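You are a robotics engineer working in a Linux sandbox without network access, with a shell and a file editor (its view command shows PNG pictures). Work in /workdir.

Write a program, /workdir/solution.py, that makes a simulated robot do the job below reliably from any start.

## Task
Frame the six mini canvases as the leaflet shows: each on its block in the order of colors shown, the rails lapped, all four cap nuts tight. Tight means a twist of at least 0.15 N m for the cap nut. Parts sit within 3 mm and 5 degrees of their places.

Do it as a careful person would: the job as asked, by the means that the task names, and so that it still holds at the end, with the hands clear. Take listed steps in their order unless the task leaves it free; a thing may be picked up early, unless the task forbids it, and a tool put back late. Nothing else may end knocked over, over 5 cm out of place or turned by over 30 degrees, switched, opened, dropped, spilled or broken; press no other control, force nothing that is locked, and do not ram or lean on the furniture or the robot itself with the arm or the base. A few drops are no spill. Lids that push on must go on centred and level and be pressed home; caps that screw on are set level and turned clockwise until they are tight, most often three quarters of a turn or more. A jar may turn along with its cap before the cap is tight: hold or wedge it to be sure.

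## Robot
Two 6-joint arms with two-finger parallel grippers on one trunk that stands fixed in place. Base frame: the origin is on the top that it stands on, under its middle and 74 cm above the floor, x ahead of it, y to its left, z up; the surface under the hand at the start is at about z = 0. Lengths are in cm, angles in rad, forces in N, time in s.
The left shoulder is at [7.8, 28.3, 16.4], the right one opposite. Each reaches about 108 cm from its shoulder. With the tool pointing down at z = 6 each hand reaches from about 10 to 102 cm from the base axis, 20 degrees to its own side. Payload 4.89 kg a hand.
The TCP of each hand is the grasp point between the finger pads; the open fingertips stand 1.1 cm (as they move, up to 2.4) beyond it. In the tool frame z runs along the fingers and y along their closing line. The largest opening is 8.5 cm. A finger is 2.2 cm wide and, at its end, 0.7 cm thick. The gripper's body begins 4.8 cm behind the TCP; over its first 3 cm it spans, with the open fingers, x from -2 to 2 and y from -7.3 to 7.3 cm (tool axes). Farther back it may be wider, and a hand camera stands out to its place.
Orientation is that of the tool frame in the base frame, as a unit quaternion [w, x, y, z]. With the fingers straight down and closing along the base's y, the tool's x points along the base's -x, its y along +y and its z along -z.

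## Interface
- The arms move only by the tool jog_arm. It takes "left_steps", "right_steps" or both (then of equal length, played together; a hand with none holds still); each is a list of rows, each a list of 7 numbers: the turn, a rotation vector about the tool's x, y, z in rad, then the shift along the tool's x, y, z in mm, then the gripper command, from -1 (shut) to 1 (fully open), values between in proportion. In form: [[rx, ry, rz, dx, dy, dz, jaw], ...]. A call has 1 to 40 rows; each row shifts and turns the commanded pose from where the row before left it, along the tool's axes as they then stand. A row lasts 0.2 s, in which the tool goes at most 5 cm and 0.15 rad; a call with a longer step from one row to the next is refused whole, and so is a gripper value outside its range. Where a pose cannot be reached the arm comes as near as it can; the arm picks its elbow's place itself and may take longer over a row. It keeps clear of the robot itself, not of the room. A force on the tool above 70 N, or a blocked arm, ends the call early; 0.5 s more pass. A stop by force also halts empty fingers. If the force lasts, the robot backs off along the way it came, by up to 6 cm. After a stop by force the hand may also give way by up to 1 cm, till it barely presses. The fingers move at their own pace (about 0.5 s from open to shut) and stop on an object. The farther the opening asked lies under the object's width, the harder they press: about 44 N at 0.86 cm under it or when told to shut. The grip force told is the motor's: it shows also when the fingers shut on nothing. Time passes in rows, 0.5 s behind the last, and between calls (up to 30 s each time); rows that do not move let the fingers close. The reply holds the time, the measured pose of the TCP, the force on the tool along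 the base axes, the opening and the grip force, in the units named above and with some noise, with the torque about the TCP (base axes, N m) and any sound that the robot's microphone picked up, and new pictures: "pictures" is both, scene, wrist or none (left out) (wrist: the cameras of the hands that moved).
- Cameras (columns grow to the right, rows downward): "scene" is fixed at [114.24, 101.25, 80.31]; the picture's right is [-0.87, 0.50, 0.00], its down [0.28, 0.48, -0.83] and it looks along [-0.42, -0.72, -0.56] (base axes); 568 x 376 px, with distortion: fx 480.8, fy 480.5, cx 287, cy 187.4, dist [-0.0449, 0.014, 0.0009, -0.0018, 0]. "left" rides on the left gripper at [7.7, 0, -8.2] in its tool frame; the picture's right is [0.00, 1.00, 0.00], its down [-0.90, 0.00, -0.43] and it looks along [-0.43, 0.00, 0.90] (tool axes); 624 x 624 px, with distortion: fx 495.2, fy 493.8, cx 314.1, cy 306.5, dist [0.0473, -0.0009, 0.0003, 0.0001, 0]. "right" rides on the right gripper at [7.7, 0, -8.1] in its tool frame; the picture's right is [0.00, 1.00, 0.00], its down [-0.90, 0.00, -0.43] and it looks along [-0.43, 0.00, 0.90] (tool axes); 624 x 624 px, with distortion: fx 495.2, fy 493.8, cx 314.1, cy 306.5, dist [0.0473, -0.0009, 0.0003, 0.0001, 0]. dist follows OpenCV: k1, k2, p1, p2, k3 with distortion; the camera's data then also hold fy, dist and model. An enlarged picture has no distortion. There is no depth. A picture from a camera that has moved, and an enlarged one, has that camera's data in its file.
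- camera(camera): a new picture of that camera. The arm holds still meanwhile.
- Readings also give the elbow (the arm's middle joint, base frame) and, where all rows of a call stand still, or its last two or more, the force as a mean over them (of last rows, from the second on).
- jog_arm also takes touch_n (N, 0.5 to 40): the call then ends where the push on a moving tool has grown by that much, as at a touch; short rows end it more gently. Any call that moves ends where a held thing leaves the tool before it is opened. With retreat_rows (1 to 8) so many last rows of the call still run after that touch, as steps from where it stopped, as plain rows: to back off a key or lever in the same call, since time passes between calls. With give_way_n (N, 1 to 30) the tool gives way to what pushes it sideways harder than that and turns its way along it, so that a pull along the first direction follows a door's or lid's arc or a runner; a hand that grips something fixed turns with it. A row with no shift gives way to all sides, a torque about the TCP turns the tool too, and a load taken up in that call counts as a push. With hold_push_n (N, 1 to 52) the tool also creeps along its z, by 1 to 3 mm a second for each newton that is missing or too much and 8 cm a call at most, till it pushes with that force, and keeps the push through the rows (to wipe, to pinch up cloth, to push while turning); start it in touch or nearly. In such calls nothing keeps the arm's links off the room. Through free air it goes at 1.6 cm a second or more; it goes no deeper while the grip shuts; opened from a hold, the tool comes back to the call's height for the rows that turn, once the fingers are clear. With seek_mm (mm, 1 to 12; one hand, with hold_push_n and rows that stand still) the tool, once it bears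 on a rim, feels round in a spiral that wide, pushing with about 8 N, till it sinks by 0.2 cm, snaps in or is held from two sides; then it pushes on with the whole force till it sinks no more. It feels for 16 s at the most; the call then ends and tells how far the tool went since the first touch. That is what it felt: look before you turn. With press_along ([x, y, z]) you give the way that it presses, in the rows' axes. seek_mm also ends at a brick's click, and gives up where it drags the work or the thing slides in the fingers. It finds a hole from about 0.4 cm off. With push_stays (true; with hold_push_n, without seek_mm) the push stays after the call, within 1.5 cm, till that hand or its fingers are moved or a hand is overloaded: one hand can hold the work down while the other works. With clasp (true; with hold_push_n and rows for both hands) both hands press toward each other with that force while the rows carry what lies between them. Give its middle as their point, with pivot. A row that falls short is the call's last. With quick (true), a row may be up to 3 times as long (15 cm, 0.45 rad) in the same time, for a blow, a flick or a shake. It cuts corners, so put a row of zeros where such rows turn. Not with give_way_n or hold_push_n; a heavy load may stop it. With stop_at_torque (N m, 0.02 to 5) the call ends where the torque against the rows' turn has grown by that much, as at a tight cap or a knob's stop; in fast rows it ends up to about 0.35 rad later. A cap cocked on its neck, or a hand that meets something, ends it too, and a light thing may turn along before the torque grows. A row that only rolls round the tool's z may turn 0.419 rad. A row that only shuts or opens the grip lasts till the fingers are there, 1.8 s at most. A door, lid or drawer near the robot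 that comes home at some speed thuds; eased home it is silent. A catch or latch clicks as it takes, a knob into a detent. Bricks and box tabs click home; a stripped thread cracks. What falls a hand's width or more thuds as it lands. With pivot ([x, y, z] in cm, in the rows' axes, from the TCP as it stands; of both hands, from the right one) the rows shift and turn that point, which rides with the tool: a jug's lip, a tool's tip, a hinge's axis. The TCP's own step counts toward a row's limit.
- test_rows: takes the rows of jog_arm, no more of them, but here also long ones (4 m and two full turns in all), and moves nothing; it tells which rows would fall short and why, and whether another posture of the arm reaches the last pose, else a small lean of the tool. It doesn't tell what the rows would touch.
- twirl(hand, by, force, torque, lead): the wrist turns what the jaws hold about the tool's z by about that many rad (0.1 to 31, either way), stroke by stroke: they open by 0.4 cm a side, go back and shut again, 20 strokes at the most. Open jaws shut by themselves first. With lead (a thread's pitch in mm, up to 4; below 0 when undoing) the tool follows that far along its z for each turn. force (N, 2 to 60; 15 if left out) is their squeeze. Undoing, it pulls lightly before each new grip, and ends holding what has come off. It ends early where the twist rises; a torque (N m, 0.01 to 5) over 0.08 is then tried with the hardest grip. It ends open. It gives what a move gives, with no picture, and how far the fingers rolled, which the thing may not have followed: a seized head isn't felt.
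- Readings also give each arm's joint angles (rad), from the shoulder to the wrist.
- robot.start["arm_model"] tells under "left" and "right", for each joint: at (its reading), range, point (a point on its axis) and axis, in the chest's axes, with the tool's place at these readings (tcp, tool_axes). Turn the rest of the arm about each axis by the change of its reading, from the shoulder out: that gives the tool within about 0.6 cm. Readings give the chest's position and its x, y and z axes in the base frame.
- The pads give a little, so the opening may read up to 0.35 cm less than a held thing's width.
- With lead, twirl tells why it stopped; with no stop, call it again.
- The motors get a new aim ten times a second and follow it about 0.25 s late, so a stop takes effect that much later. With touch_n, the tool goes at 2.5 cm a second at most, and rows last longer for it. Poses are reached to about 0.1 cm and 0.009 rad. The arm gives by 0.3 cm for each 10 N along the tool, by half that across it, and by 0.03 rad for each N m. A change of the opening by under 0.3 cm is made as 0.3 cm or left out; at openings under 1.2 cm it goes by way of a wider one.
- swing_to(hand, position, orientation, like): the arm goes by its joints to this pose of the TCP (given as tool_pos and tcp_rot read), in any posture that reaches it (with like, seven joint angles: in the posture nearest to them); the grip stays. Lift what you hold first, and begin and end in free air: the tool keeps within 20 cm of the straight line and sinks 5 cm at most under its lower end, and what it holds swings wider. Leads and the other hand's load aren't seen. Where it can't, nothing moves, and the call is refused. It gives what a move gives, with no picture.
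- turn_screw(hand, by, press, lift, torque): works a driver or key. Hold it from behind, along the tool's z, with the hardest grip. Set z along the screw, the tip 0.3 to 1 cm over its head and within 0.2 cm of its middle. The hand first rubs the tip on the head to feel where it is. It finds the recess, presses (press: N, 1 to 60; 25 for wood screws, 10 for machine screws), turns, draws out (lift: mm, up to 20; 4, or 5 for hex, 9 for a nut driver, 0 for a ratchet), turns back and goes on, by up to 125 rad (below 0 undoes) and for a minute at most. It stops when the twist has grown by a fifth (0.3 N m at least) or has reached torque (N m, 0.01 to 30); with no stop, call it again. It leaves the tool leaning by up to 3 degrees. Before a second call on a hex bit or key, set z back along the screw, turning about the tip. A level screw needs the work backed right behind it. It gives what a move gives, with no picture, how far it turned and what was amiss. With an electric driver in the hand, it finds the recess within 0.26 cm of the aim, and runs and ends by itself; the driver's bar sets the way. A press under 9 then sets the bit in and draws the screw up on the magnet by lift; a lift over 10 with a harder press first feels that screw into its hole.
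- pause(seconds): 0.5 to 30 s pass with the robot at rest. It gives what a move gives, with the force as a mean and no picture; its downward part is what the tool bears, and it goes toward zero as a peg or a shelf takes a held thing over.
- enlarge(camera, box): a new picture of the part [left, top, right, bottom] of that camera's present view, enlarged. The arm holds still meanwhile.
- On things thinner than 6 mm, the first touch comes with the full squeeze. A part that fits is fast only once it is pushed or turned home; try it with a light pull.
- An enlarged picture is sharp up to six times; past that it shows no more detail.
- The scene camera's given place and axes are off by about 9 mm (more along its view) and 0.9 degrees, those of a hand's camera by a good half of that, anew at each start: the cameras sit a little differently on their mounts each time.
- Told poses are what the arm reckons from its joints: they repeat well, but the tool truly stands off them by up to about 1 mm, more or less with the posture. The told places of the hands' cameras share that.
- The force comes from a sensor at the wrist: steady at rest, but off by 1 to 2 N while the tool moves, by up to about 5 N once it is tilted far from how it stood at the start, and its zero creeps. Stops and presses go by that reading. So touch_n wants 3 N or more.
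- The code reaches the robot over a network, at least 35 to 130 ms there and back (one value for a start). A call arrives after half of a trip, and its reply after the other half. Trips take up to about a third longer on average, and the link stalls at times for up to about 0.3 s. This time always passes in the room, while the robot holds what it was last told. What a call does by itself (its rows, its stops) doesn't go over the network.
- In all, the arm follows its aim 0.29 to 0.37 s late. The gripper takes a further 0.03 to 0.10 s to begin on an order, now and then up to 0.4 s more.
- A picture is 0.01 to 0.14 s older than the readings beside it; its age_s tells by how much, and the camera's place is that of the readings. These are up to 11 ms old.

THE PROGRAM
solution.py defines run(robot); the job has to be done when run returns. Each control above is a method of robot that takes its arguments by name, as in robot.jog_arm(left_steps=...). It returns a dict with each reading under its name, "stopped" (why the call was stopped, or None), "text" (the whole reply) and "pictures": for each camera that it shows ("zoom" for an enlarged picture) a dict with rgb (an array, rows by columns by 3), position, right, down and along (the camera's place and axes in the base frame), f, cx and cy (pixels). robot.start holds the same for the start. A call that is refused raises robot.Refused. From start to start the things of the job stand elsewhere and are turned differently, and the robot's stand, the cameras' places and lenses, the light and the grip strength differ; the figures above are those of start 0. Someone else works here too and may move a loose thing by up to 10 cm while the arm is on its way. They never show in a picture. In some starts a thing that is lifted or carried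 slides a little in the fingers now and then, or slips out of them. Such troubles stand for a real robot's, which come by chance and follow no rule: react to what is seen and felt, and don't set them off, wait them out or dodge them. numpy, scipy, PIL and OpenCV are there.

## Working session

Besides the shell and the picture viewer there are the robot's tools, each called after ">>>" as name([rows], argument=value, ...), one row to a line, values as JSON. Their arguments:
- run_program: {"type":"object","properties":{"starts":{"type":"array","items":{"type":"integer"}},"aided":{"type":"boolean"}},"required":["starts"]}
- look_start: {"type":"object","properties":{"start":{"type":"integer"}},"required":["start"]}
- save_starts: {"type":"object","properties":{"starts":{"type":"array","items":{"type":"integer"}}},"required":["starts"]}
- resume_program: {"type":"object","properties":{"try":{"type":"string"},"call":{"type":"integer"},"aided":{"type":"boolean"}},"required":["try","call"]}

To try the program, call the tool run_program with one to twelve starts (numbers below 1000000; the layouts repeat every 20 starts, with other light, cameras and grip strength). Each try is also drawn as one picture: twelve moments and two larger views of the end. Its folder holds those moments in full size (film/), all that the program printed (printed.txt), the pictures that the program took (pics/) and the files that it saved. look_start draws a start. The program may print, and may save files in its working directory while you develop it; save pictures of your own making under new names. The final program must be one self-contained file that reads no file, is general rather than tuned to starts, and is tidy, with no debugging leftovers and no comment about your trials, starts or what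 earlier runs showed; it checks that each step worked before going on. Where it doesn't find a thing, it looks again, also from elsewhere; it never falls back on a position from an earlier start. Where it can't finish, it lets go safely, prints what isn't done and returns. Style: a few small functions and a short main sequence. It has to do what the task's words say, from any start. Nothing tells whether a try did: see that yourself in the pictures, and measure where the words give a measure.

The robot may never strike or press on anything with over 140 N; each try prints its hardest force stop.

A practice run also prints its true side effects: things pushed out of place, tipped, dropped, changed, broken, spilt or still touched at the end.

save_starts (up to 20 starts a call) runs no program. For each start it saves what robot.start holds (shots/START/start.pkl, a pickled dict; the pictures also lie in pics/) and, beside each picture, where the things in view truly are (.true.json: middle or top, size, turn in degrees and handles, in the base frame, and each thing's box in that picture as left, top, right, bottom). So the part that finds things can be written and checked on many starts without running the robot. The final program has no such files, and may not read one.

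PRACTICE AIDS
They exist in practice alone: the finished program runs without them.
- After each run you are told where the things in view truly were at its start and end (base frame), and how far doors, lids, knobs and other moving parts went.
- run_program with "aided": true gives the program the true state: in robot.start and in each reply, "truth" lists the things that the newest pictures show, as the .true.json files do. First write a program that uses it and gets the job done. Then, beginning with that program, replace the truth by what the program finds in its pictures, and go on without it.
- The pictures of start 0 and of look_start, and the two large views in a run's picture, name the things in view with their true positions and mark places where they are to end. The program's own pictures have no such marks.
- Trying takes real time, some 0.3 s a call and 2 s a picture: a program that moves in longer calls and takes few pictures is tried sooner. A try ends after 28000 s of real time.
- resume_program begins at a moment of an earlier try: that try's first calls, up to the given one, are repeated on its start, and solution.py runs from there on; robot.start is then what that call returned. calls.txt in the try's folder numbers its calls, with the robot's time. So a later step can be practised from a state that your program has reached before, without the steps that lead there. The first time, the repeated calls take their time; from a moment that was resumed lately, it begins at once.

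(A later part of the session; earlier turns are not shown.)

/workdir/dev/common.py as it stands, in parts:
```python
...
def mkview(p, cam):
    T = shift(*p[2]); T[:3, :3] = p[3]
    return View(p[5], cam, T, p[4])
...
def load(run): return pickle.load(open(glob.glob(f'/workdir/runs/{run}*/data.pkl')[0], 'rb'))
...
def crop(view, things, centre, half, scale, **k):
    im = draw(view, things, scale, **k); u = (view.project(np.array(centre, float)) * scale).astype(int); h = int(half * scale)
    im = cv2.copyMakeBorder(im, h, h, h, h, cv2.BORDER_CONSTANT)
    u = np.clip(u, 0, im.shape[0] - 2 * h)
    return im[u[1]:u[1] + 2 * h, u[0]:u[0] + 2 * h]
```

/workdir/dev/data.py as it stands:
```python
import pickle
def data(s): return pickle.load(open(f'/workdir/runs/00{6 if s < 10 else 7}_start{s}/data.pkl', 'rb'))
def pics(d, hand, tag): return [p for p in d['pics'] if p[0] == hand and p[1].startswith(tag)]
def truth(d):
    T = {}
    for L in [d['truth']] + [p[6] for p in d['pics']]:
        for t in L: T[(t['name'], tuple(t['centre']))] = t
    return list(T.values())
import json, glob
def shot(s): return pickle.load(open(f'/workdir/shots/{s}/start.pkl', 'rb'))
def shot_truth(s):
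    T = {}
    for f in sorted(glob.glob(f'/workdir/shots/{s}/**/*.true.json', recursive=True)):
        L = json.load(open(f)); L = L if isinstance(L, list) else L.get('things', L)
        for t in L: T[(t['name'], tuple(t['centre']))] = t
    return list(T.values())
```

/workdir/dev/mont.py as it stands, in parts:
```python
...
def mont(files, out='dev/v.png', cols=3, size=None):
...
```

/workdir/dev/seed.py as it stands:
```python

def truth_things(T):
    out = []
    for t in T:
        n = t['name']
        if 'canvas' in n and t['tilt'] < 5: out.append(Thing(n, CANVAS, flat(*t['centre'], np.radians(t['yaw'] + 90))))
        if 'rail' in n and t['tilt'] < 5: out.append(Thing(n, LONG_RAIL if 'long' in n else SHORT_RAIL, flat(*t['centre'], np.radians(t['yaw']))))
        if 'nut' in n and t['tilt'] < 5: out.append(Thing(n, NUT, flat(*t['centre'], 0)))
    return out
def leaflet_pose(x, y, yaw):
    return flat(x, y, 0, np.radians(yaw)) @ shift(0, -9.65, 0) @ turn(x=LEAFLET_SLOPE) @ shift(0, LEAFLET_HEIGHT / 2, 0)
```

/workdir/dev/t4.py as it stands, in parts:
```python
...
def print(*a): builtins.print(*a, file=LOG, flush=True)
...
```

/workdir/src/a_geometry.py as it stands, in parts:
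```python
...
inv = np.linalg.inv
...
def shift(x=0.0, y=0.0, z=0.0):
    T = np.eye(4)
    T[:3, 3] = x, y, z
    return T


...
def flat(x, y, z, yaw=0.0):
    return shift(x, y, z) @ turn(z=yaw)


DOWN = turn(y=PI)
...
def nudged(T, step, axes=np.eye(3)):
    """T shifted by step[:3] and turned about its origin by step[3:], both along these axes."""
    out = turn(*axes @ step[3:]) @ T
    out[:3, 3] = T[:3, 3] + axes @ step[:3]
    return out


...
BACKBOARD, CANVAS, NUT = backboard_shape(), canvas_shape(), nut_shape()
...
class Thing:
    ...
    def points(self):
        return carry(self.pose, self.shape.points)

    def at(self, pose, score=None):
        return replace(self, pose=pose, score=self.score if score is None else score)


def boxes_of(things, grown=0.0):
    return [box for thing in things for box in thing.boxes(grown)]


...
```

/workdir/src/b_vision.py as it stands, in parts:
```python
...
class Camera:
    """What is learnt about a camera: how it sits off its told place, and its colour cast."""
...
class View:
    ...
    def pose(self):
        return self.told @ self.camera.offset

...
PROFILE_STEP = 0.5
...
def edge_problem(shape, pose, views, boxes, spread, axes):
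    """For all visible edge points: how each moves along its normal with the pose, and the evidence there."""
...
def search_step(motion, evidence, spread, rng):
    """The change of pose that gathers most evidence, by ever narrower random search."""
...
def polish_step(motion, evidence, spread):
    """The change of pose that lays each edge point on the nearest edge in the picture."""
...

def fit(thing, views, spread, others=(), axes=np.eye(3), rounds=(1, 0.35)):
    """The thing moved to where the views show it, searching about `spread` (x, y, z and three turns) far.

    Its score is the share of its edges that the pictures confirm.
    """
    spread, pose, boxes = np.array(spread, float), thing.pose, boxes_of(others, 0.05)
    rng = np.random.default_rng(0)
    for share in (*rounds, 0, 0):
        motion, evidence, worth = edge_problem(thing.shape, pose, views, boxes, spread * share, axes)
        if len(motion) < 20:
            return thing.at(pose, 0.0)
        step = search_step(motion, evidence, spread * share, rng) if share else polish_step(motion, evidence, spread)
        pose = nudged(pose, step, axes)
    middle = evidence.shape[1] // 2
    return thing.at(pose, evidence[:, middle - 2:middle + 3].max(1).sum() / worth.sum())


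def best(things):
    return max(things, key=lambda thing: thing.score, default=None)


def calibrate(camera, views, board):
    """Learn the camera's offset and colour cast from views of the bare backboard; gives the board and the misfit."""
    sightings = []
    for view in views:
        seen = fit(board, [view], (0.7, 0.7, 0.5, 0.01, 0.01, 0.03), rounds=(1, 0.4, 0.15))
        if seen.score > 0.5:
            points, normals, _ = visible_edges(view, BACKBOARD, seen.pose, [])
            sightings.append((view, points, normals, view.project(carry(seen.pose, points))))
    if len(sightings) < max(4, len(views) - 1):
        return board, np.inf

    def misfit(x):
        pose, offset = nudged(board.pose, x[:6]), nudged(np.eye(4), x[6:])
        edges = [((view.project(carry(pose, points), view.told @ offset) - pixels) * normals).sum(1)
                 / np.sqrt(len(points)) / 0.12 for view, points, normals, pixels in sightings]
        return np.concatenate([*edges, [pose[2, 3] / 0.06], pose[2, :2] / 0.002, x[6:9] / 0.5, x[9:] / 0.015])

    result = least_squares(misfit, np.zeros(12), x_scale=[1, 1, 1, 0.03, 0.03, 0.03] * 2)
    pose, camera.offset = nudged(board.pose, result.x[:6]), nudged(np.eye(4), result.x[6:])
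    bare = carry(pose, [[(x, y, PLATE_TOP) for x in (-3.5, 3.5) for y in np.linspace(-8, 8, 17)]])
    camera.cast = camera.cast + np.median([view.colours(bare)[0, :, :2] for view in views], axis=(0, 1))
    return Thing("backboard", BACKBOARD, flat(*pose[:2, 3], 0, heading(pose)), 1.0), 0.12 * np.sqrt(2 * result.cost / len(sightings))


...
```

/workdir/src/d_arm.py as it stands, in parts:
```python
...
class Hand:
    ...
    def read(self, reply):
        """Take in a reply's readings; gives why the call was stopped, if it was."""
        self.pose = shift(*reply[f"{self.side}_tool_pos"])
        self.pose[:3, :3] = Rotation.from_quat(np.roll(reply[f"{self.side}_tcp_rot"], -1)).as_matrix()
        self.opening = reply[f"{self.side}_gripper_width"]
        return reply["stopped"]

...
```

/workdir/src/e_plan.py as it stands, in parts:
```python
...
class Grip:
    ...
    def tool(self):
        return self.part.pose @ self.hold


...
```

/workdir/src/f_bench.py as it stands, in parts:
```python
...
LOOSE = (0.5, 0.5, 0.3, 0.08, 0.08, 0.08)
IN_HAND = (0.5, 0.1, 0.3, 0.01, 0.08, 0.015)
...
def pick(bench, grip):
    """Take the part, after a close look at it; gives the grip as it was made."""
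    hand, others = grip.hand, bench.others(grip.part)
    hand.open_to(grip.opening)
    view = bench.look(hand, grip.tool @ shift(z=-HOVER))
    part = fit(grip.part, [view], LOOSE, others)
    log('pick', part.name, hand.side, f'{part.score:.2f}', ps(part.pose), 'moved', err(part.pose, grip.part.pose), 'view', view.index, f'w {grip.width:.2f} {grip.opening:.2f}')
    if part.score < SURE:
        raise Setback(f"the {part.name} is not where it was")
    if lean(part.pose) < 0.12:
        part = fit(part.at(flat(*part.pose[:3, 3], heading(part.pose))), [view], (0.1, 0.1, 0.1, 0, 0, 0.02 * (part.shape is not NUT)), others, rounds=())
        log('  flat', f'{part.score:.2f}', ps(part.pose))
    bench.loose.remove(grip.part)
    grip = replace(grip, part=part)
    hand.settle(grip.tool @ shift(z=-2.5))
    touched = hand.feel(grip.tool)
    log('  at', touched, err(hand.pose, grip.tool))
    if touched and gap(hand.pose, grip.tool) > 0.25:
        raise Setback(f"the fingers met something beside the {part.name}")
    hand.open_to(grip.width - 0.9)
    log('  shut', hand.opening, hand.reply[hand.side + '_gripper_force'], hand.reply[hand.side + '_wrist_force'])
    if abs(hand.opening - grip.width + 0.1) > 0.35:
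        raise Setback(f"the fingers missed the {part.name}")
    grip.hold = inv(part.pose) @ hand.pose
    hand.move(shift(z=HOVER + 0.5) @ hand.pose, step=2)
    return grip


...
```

```bash
cd /workdir && sed -n '/pick blue/,$p' runs/012_start14/log.txt | cut -c1-300
```

```text
pick blue mini canvas left 0.94 [64.75 34.75 1.54 | 160.54 z 0.008 -0.013 1.00] moved [-0.061  0.031  0.038] [-0.009 -0.012  0.009] view 30 w 5.00 6.10
  flat 0.93 [64.75 34.75 1.51 | 160.53 z 0.000 -0.000 1.00]
  at False [-0.055 -0.031 -0.029] [ 0.003 -0.005  0.002]
  shut 5.0 31.4 [-0.7, -0.3, 0.5]
  held 0.97 [ 0.022 -0.005  0.   ] [ 0.002 -0.008 -0.002] [0.09 0.05 1.86 | -0.01 z -0.012 -0.001 -1.00] view 31
  board 0.92 [54.68 -0.15 0.02 | -173.04 z 0.000 0.001 1.00]
  above [ 0.024  0.017 -0.063] [ 0.    -0.002  0.002]
  down True [ 0.036 -0.002 -0.083] [ 0.    -0.002  0.002] [0.1, -0.3, 0.1] [-0.01, -0.01, 0.02] 5.0
  check 0.94 [0.048 0.013 0.123] [-0.002 -0.009 -0.001] view 32 t 243.6
pick teal mini canvas left 0.92 [44.58 39.46 1.40 | 179.82 z -0.033 0.004 1.00] moved [-0.078  0.041 -0.099] [ 0.004  0.033 -0.003] view 33 w 5.00 6.10
  flat 0.92 [44.62 39.46 1.44 | 179.76 z 0.000 -0.000 1.00]
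  at False [-0.043  0.043 -0.   ] [-0.006  0.002  0.004]
  shut 5.0 38.5 [-0.2, -0.2, 0.3]
  held 0.82 [-0.014  0.006 -0.145] [-0.01   0.048  0.01 ] [0.03 -0.06 1.97 | -0.77 z 0.050 -0.004 -1.00] view 34
  board 0.93 [54.66 -0.16 0.02 | -173.09 z 0.003 0.001 1.00]
  above [ 0.04   0.005 -0.04 ] [ 0.     0.001 -0.   ]
  down True [ 0.011 -0.003 -0.442] [ 0.     0.001 -0.   ] [0.3, -0.7, -0.5] [0.0, 0.02, 0.03] 5.0
  held 0.71 [-0.18   0.047 -0.548] [-0.003  0.146 -0.005] [-0.18 -0.10 2.51 | -0.42 z 0.194 -0.008 -0.98] view 35
  board 0.92 [54.66 -0.14 0.03 | -173.09 z 0.002 -0.000 1.00]
  above [ 0.031 -0.038 -0.033] [-0.001 -0.002 -0.   ]
  down True [ 0.095 -0.035 -0.459] [-0.002 -0.002  0.001] [0.7, -0.7, 0.5] [-0.02, 0.04, 0.02] 5.0
  held 0.74 [-0.021  0.069  0.194] [ 0.006 -0.048 -0.002] [-0.17 -0.17 2.32 | -0.34 z 0.147 -0.002 -0.99] view 36
  board 0.91 [54.68 -0.17 0.05 | -173.08 z 0.003 -0.001 1.00]
  above [ 0.027 -0.015  0.021] [-0.001 -0.003  0.001]
  down True [-0.012 -0.02  -0.46 ] [0.002 0.    0.001] [0.2, 0.2, 0.2] [-0.07, -0.01, 0.0] 5.0
SETBACK the teal mini canvas does not go in
```

```bash
cd /workdir/dev && head -3 ../runs/012_start14/log.txt && cat > t1.py <<'E'
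from common import *
d = load('012')['pics']
c = Camera(); b, m = calibrate(c, [mkview(p, c) for p in d if p[0] == 'left' and p[1] == 'cal'], Thing('b', BACKBOARD, flat(54.7, -.1, 0, np.radians(-173))))
ims = []
hold = shift(0, 0, 1.81) @ DOWN
for i in (34, 35, 36):
    v = mkview(d[i], c)
    t = fit(Thing('c', CANVAS, v.tool @ hold), [v], IN_HAND, axes=v.tool[:3, :3]); hold = inv(v.tool) @ t.pose; print(t.score, hold[:3, 3], hold[:3, 2])
    ims.append(crop(v, [t], t.pose[:3, 3], 175, 1.5))
mont(ims, 'v.png', 3)
E
python3 t1.py
```

```text
cal right 0.255659094411153 [54.71 -0.19 0.00 | -173.08 z 0.000 0.000 1.00] [-0.027 -0.064  0.124] [-0.004 -0.007  0.013]
cal left 0.18204620795178872 [54.71 -0.14 0.00 | -173.03 z 0.000 0.000 1.00] [0.001 0.575 0.289] [ 0.002 -0.005  0.001]
touch left 5 5.03 [ 0.016  0.022 -0.011] [-0.     0.008  0.004] stopped in row 10 (left hand): the force on the tool changed by as much as was asked; the commanded pose now lies on the row's line, as far along as the tool got
0.9709753019114337 [0.122 0.005 1.727] [-0.007  0.008 -1.   ]
0.9715974601606527 [0.129 0.002 1.713] [-0.006  0.003 -1.   ]
0.8038446881497899 [-0.014 -0.008  1.946] [ 0.057 -0.012 -0.998]
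```

View /workdir/dev/v.png

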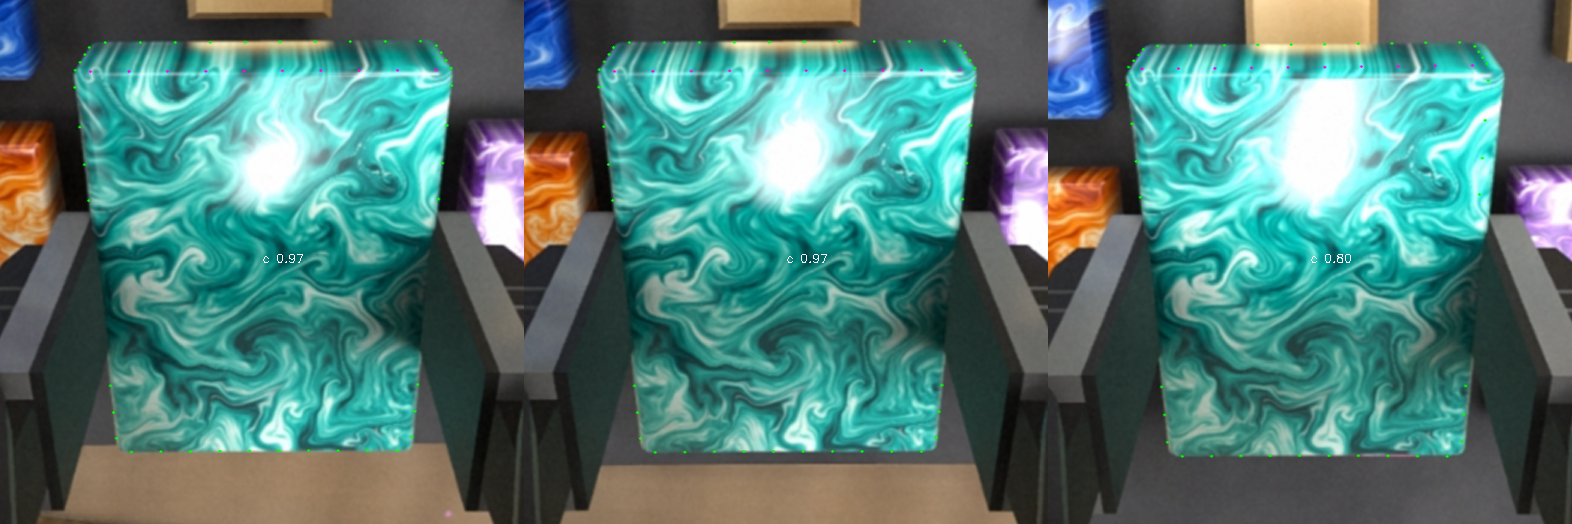

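```bash
cd /workdir && python3 - <<'E'
s=open('src/b_vision.py').read()
a=s.index("def fit("); b=s.index("def best(")
s=s[:a]+'''def descend(thing, views, spread, boxes, axes, rounds, rng):
    """One search for the thing, in rounds that look this share of the spread far; a share of 0 only polishes."""
    pose = thing.pose
    for share in rounds:
        motion, evidence, worth = edge_problem(thing.shape, pose, views, boxes, spread * share, axes)
        if len(motion) < 20:
            return thing.at(pose, 0.0)
        step = search_step(motion, evidence, spread * share, rng) if share else polish_step(motion, evidence, spread)
        pose = nudged(pose, step, axes)
    columns = np.round(motion @ step / PROFILE_STEP).astype(int)[:, None] + evidence.shape[1] // 2 + np.arange(-2, 3)
    return thing.at(pose, np.take_along_axis(evidence, np.clip(columns, 0, evidence.shape[1] - 1), 1).max(1).sum() / worth.sum())


def fit(thing, views, spread, others=(), axes=np.eye(3), tries=3):
    """The thing moved to where the views show it, searching about `spread` (x, y, z and three turns) far.

    Its score is the share of its edges that the pictures confirm.
    """
    search = (views, np.array(spread, float), boxes_of(others, 0.05), axes)
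    rng = np.random.default_rng(0)
    found = descend(thing, *search, (0.15, 0, 0), rng)
    for _ in range(tries):
        found = best([found, descend(thing, *search, (1, 0.35, 0, 0), rng)])
        found = best([found, descend(found, *search, (0.4, 0, 0), rng)])
        if found.score > 0.93:
            break
    return found


'''+s[b:]
s=s.replace("(0.7, 0.7, 0.5, 0.01, 0.01, 0.03), rounds=(1, 0.4, 0.15))","(0.7, 0.7, 0.5, 0.01, 0.01, 0.03), tries=2)")
open('src/b_vision.py','w').write(s)
s=open('src/f_bench.py').read()
s=s.replace("others, rounds=())","others, tries=0)")
open('src/f_bench.py','w').write(s)
E
cd dev && cat > t_fit.py <<'E'
from common import *
exec(open('seed.py').read())
T = data(14)['truth']; d = load('011')['pics']; d2 = load('012')['pics']; C = {}
for h in ('right', 'left'):
    c = C[h] = Camera(); calibrate(c, [mkview(p, c) for p in d if p[0] == h and p[1] == 'cal'], Thing('b', BACKBOARD, flat(54.7, -.1, 0, np.radians(-173))))
L = truth_things(T); cases = []
for i, n in ((19, 'orange'), (22, 'pink'), (25, 'purple'), (28, 'blue'), (31, 'teal'), (35, 'yellow'), (38, 'long')):
    p = [t for t in L if n in t.name][0]; L.remove(p); v = mkview(d[i], C[d[i][0]]); cases.append((n, p, v, LOOSE, np.eye(3)))
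    v = mkview(d[i + 1], C[d[i][0]]); cases.append((n + ' held', p.at(v.tool @ (shift(-6.6, 0, 2.4) if n == 'long' else shift(0, 0, 1.8)) @ DOWN), v, IN_HAND, v.tool[:3, :3]))
for i in (34, 36):
    v = mkview(d2[i], C['left']); cases.append(('teal2', Thing('t', CANVAS, v.tool @ shift(0.1, 0, 1.75) @ DOWN), v, IN_HAND, v.tool[:3, :3]))
v = mkview(d[33], C['left']); cases.append(('teal slid', Thing('t', CANVAS, v.tool @ shift(0.1, 0, 1.75) @ DOWN), v, IN_HAND, v.tool[:3, :3]))
rng = np.random.default_rng(1)
for n, p, v, spread, axes in cases:
    ref = fit(p, [v], spread, axes=axes, tries=6); out = []; t0 = time.time()
    for k in range(12):
        f = fit(ref.at(nudged(ref.pose, rng.uniform(-1.4, 1.4, 6) * spread, axes)), [v], spread, axes=axes)
        out.append((np.abs(f.points() - ref.points()).max(), f.score))
    print(f'{n:12} {ref.score:.2f}', (inv(v.tool) @ ref.pose)[:3, 3], f'{(time.time()-t0)/12:.2f}s', 'med', f'{np.median([e for e, s in out]):.2f}', [f'{e:.2f}/{s:.2f}' for e, s in out if e > .15])
E
python3 t_fit.py
```

```text
orange       0.92 [-0.073 -0.005  7.644] 0.06s med 0.01 []
orange held  0.95 [ 0.069 -0.002  1.616] 0.04s med 0.00 ['0.47/0.67', '1.56/0.68', '1.40/0.70']
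pink         0.89 [ 0.069 -0.104  7.768] 0.06s med 0.00 []
pink held    0.92 [0.052 0.01  1.522] 0.06s med 0.56 ['0.78/0.73', '0.61/0.67', '0.57/0.69', '0.56/0.69', '0.81/0.64', '0.57/0.69', '0.57/0.69']
purple       0.92 [-0.111 -0.002  7.705] 0.05s med 0.00 []
purple held  0.93 [0.108 0.032 1.611] 0.04s med 0.00 []
blue         0.93 [-0.052 -0.124  7.789] 0.05s med 0.01 []
blue held    0.96 [0.042 0.008 1.892] 0.03s med 0.00 ['1.04/0.74']
teal         0.92 [-0.087 -0.086  7.941] 0.06s med 0.00 ['0.24/0.93', '0.24/0.93', '0.23/0.93']
teal held    0.97 [0.185 0.021 1.478] 0.03s med 0.02 ['1.63/0.73', '0.55/0.75']
yellow       0.92 [-0.187 -0.102  7.804] 0.06s med 0.00 []
yellow held  0.97 [0.071 0.008 1.61 ] 0.04s med 0.22 ['0.78/0.72', '0.54/0.70', '0.43/0.69', '0.57/0.68', '1.24/0.65', '0.44/0.69']
long         0.91 [-6.677 -0.165  8.395] 0.09s med 0.01 ['0.84/0.75', '0.84/0.75', '0.84/0.75', '0.33/0.73']
long held    0.90 [-6.477 -0.111  1.878] 0.07s med 0.09 []
teal2        0.97 [ 0.125 -0.009  1.724] 0.04s med 0.01 ['0.57/0.79', '0.86/0.70', '0.71/0.75', '0.57/0.79', '1.67/0.73']
teal2        0.97 [0.093 0.046 1.704] 0.03s med 0.01 ['1.02/0.76', '0.88/0.73', '1.20/0.75']
teal slid    0.96 [0.202 0.01  2.098] 0.04s med 0.01 ['1.16/0.76', '1.23/0.74', '1.10/0.75', '0.44/0.76', '0.44/0.73']
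```

```bash
cd /workdir && ls -la . src dev && wc -l src/* dev/*.py
```

```text
.:
total 80
drwxr-xr-x  8 agent agent  4096 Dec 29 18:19 .
drwxr-xr-x 22 root  root   4096 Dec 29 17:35 ..
drwxr-xr-x  2 agent agent  4096 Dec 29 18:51 dev
drwxr-xr-x  2 agent agent  4096 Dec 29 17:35 pics
drwxr-xr-x 31 agent agent  4096 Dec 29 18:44 runs
drwxr-xr-x 22 agent agent  4096 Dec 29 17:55 shots
-rw-r--r--  1 agent agent 45242 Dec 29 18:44 solution.py
drwxr-xr-x  2 agent agent  4096 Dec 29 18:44 src
drwxr-xr-x  3 agent agent  4096 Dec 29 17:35 start0

dev:
total 13332
drwxr-xr-x 2 agent agent    4096 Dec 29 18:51 .
drwxr-xr-x 8 agent agent    4096 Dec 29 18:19 ..
-rwxr-xr-x 1 agent agent     327 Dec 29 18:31 build.sh
-rw-r--r-- 1 agent agent   15093 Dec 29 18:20 cal.pkl
-rw-r--r-- 1 agent agent    1844 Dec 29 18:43 common.py
-rw-r--r-- 1 agent agent     762 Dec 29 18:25 data.py
-rw-r--r-- 1 agent agent    1106 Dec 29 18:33 devlib.py
-rw-r--r-- 1 agent agent    2144 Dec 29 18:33 e1.py
-rw-r--r-- 1 agent agent    2961 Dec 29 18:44 e2.py
-rw-r--r-- 1 agent agent     596 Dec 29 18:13 leaf.py
-rw-r--r-- 1 agent agent    2427 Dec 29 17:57 lib0.py
-rw-r--r-- 1 agent agent    3082 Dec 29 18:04 meas.py
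-rw-r--r-- 1 agent agent     862 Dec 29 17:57 mont.py
-rw-r--r-- 1 agent agent     176 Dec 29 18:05 mount0R.npy
-rw-r--r-- 1 agent agent 3573086 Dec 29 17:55 scenes0.png
-rw-r--r-- 1 agent agent 3787926 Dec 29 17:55 scenes1.png
-rw-r--r-- 1 agent agent 3637181 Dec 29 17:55 scenes2.png
-rw-r--r-- 1 agent agent 1276994 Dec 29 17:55 scenes3.png
-rw-r--r-- 1 agent agent     595 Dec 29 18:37 seed.py
-rw-r--r-- 1 agent agent     520 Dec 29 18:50 t1.py
-rw-r--r-- 1 agent agent    1819 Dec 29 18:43 t2.py
-rw-r--r-- 1 agent agent     973 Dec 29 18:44 t3.py
-rw-r--r-- 1 agent agent    1729 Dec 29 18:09 t4.py
-rw-r--r-- 1 agent agent    1264 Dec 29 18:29 t_arm.py
-rw-r--r-- 1 agent agent     724 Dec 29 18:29 t_arm2.py
-rw-r--r-- 1 agent agent     920 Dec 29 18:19 t_cal.py
-rw-r--r-- 1 agent agent    1620 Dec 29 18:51 t_fit.py
-rw-r--r-- 1 agent agent    1234 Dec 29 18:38 t_plan.py
-rw-r--r-- 1 agent agent    1710 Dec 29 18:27 t_sym.py
-rw-r--r-- 1 agent agent     332 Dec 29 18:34 tri.py
-rw-r--r-- 1 agent agent   19270 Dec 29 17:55 truth.txt
-rw-r--r-- 1 agent agent 1222674 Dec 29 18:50 v.png
-rw-r--r-- 1 agent agent    3674 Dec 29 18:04 vis0.py

src:
total 60
drwxr-xr-x 2 agent agent  4096 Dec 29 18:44 .
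drwxr-xr-x 8 agent agent  4096 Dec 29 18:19 ..
-rw-r--r-- 1 agent agent  9607 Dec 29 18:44 a_geometry.py
-rw-r--r-- 1 agent agent 13230 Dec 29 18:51 b_vision.py
-rw-r--r-- 1 agent agent  6525 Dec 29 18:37 d_arm.py
-rw-r--r-- 1 agent agent  5469 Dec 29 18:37 e_plan.py
-rw-r--r-- 1 agent agent  6325 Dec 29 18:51 f_bench.py
  255 src/a_geometry.py
  247 src/b_vision.py
  123 src/d_arm.py
  116 src/e_plan.py
  141 src/f_bench.py
   29 dev/common.py
   16 dev/data.py
   31 dev/devlib.py
   44 dev/e1.py
   52 dev/e2.py
    9 dev/leaf.py
   44 dev/lib0.py
   50 dev/meas.py
   14 dev/mont.py
   11 dev/seed.py
   10 dev/t1.py
   23 dev/t2.py
   13 dev/t3.py
   28 dev/t4.py
   23 dev/t_arm.py
   15 dev/t_arm2.py
   14 dev/t_cal.py
   19 dev/t_fit.py
   18 dev/t_plan.py
   23 dev/t_sym.py
    7 dev/tri.py
   62 dev/vis0.py
 1437 total
```

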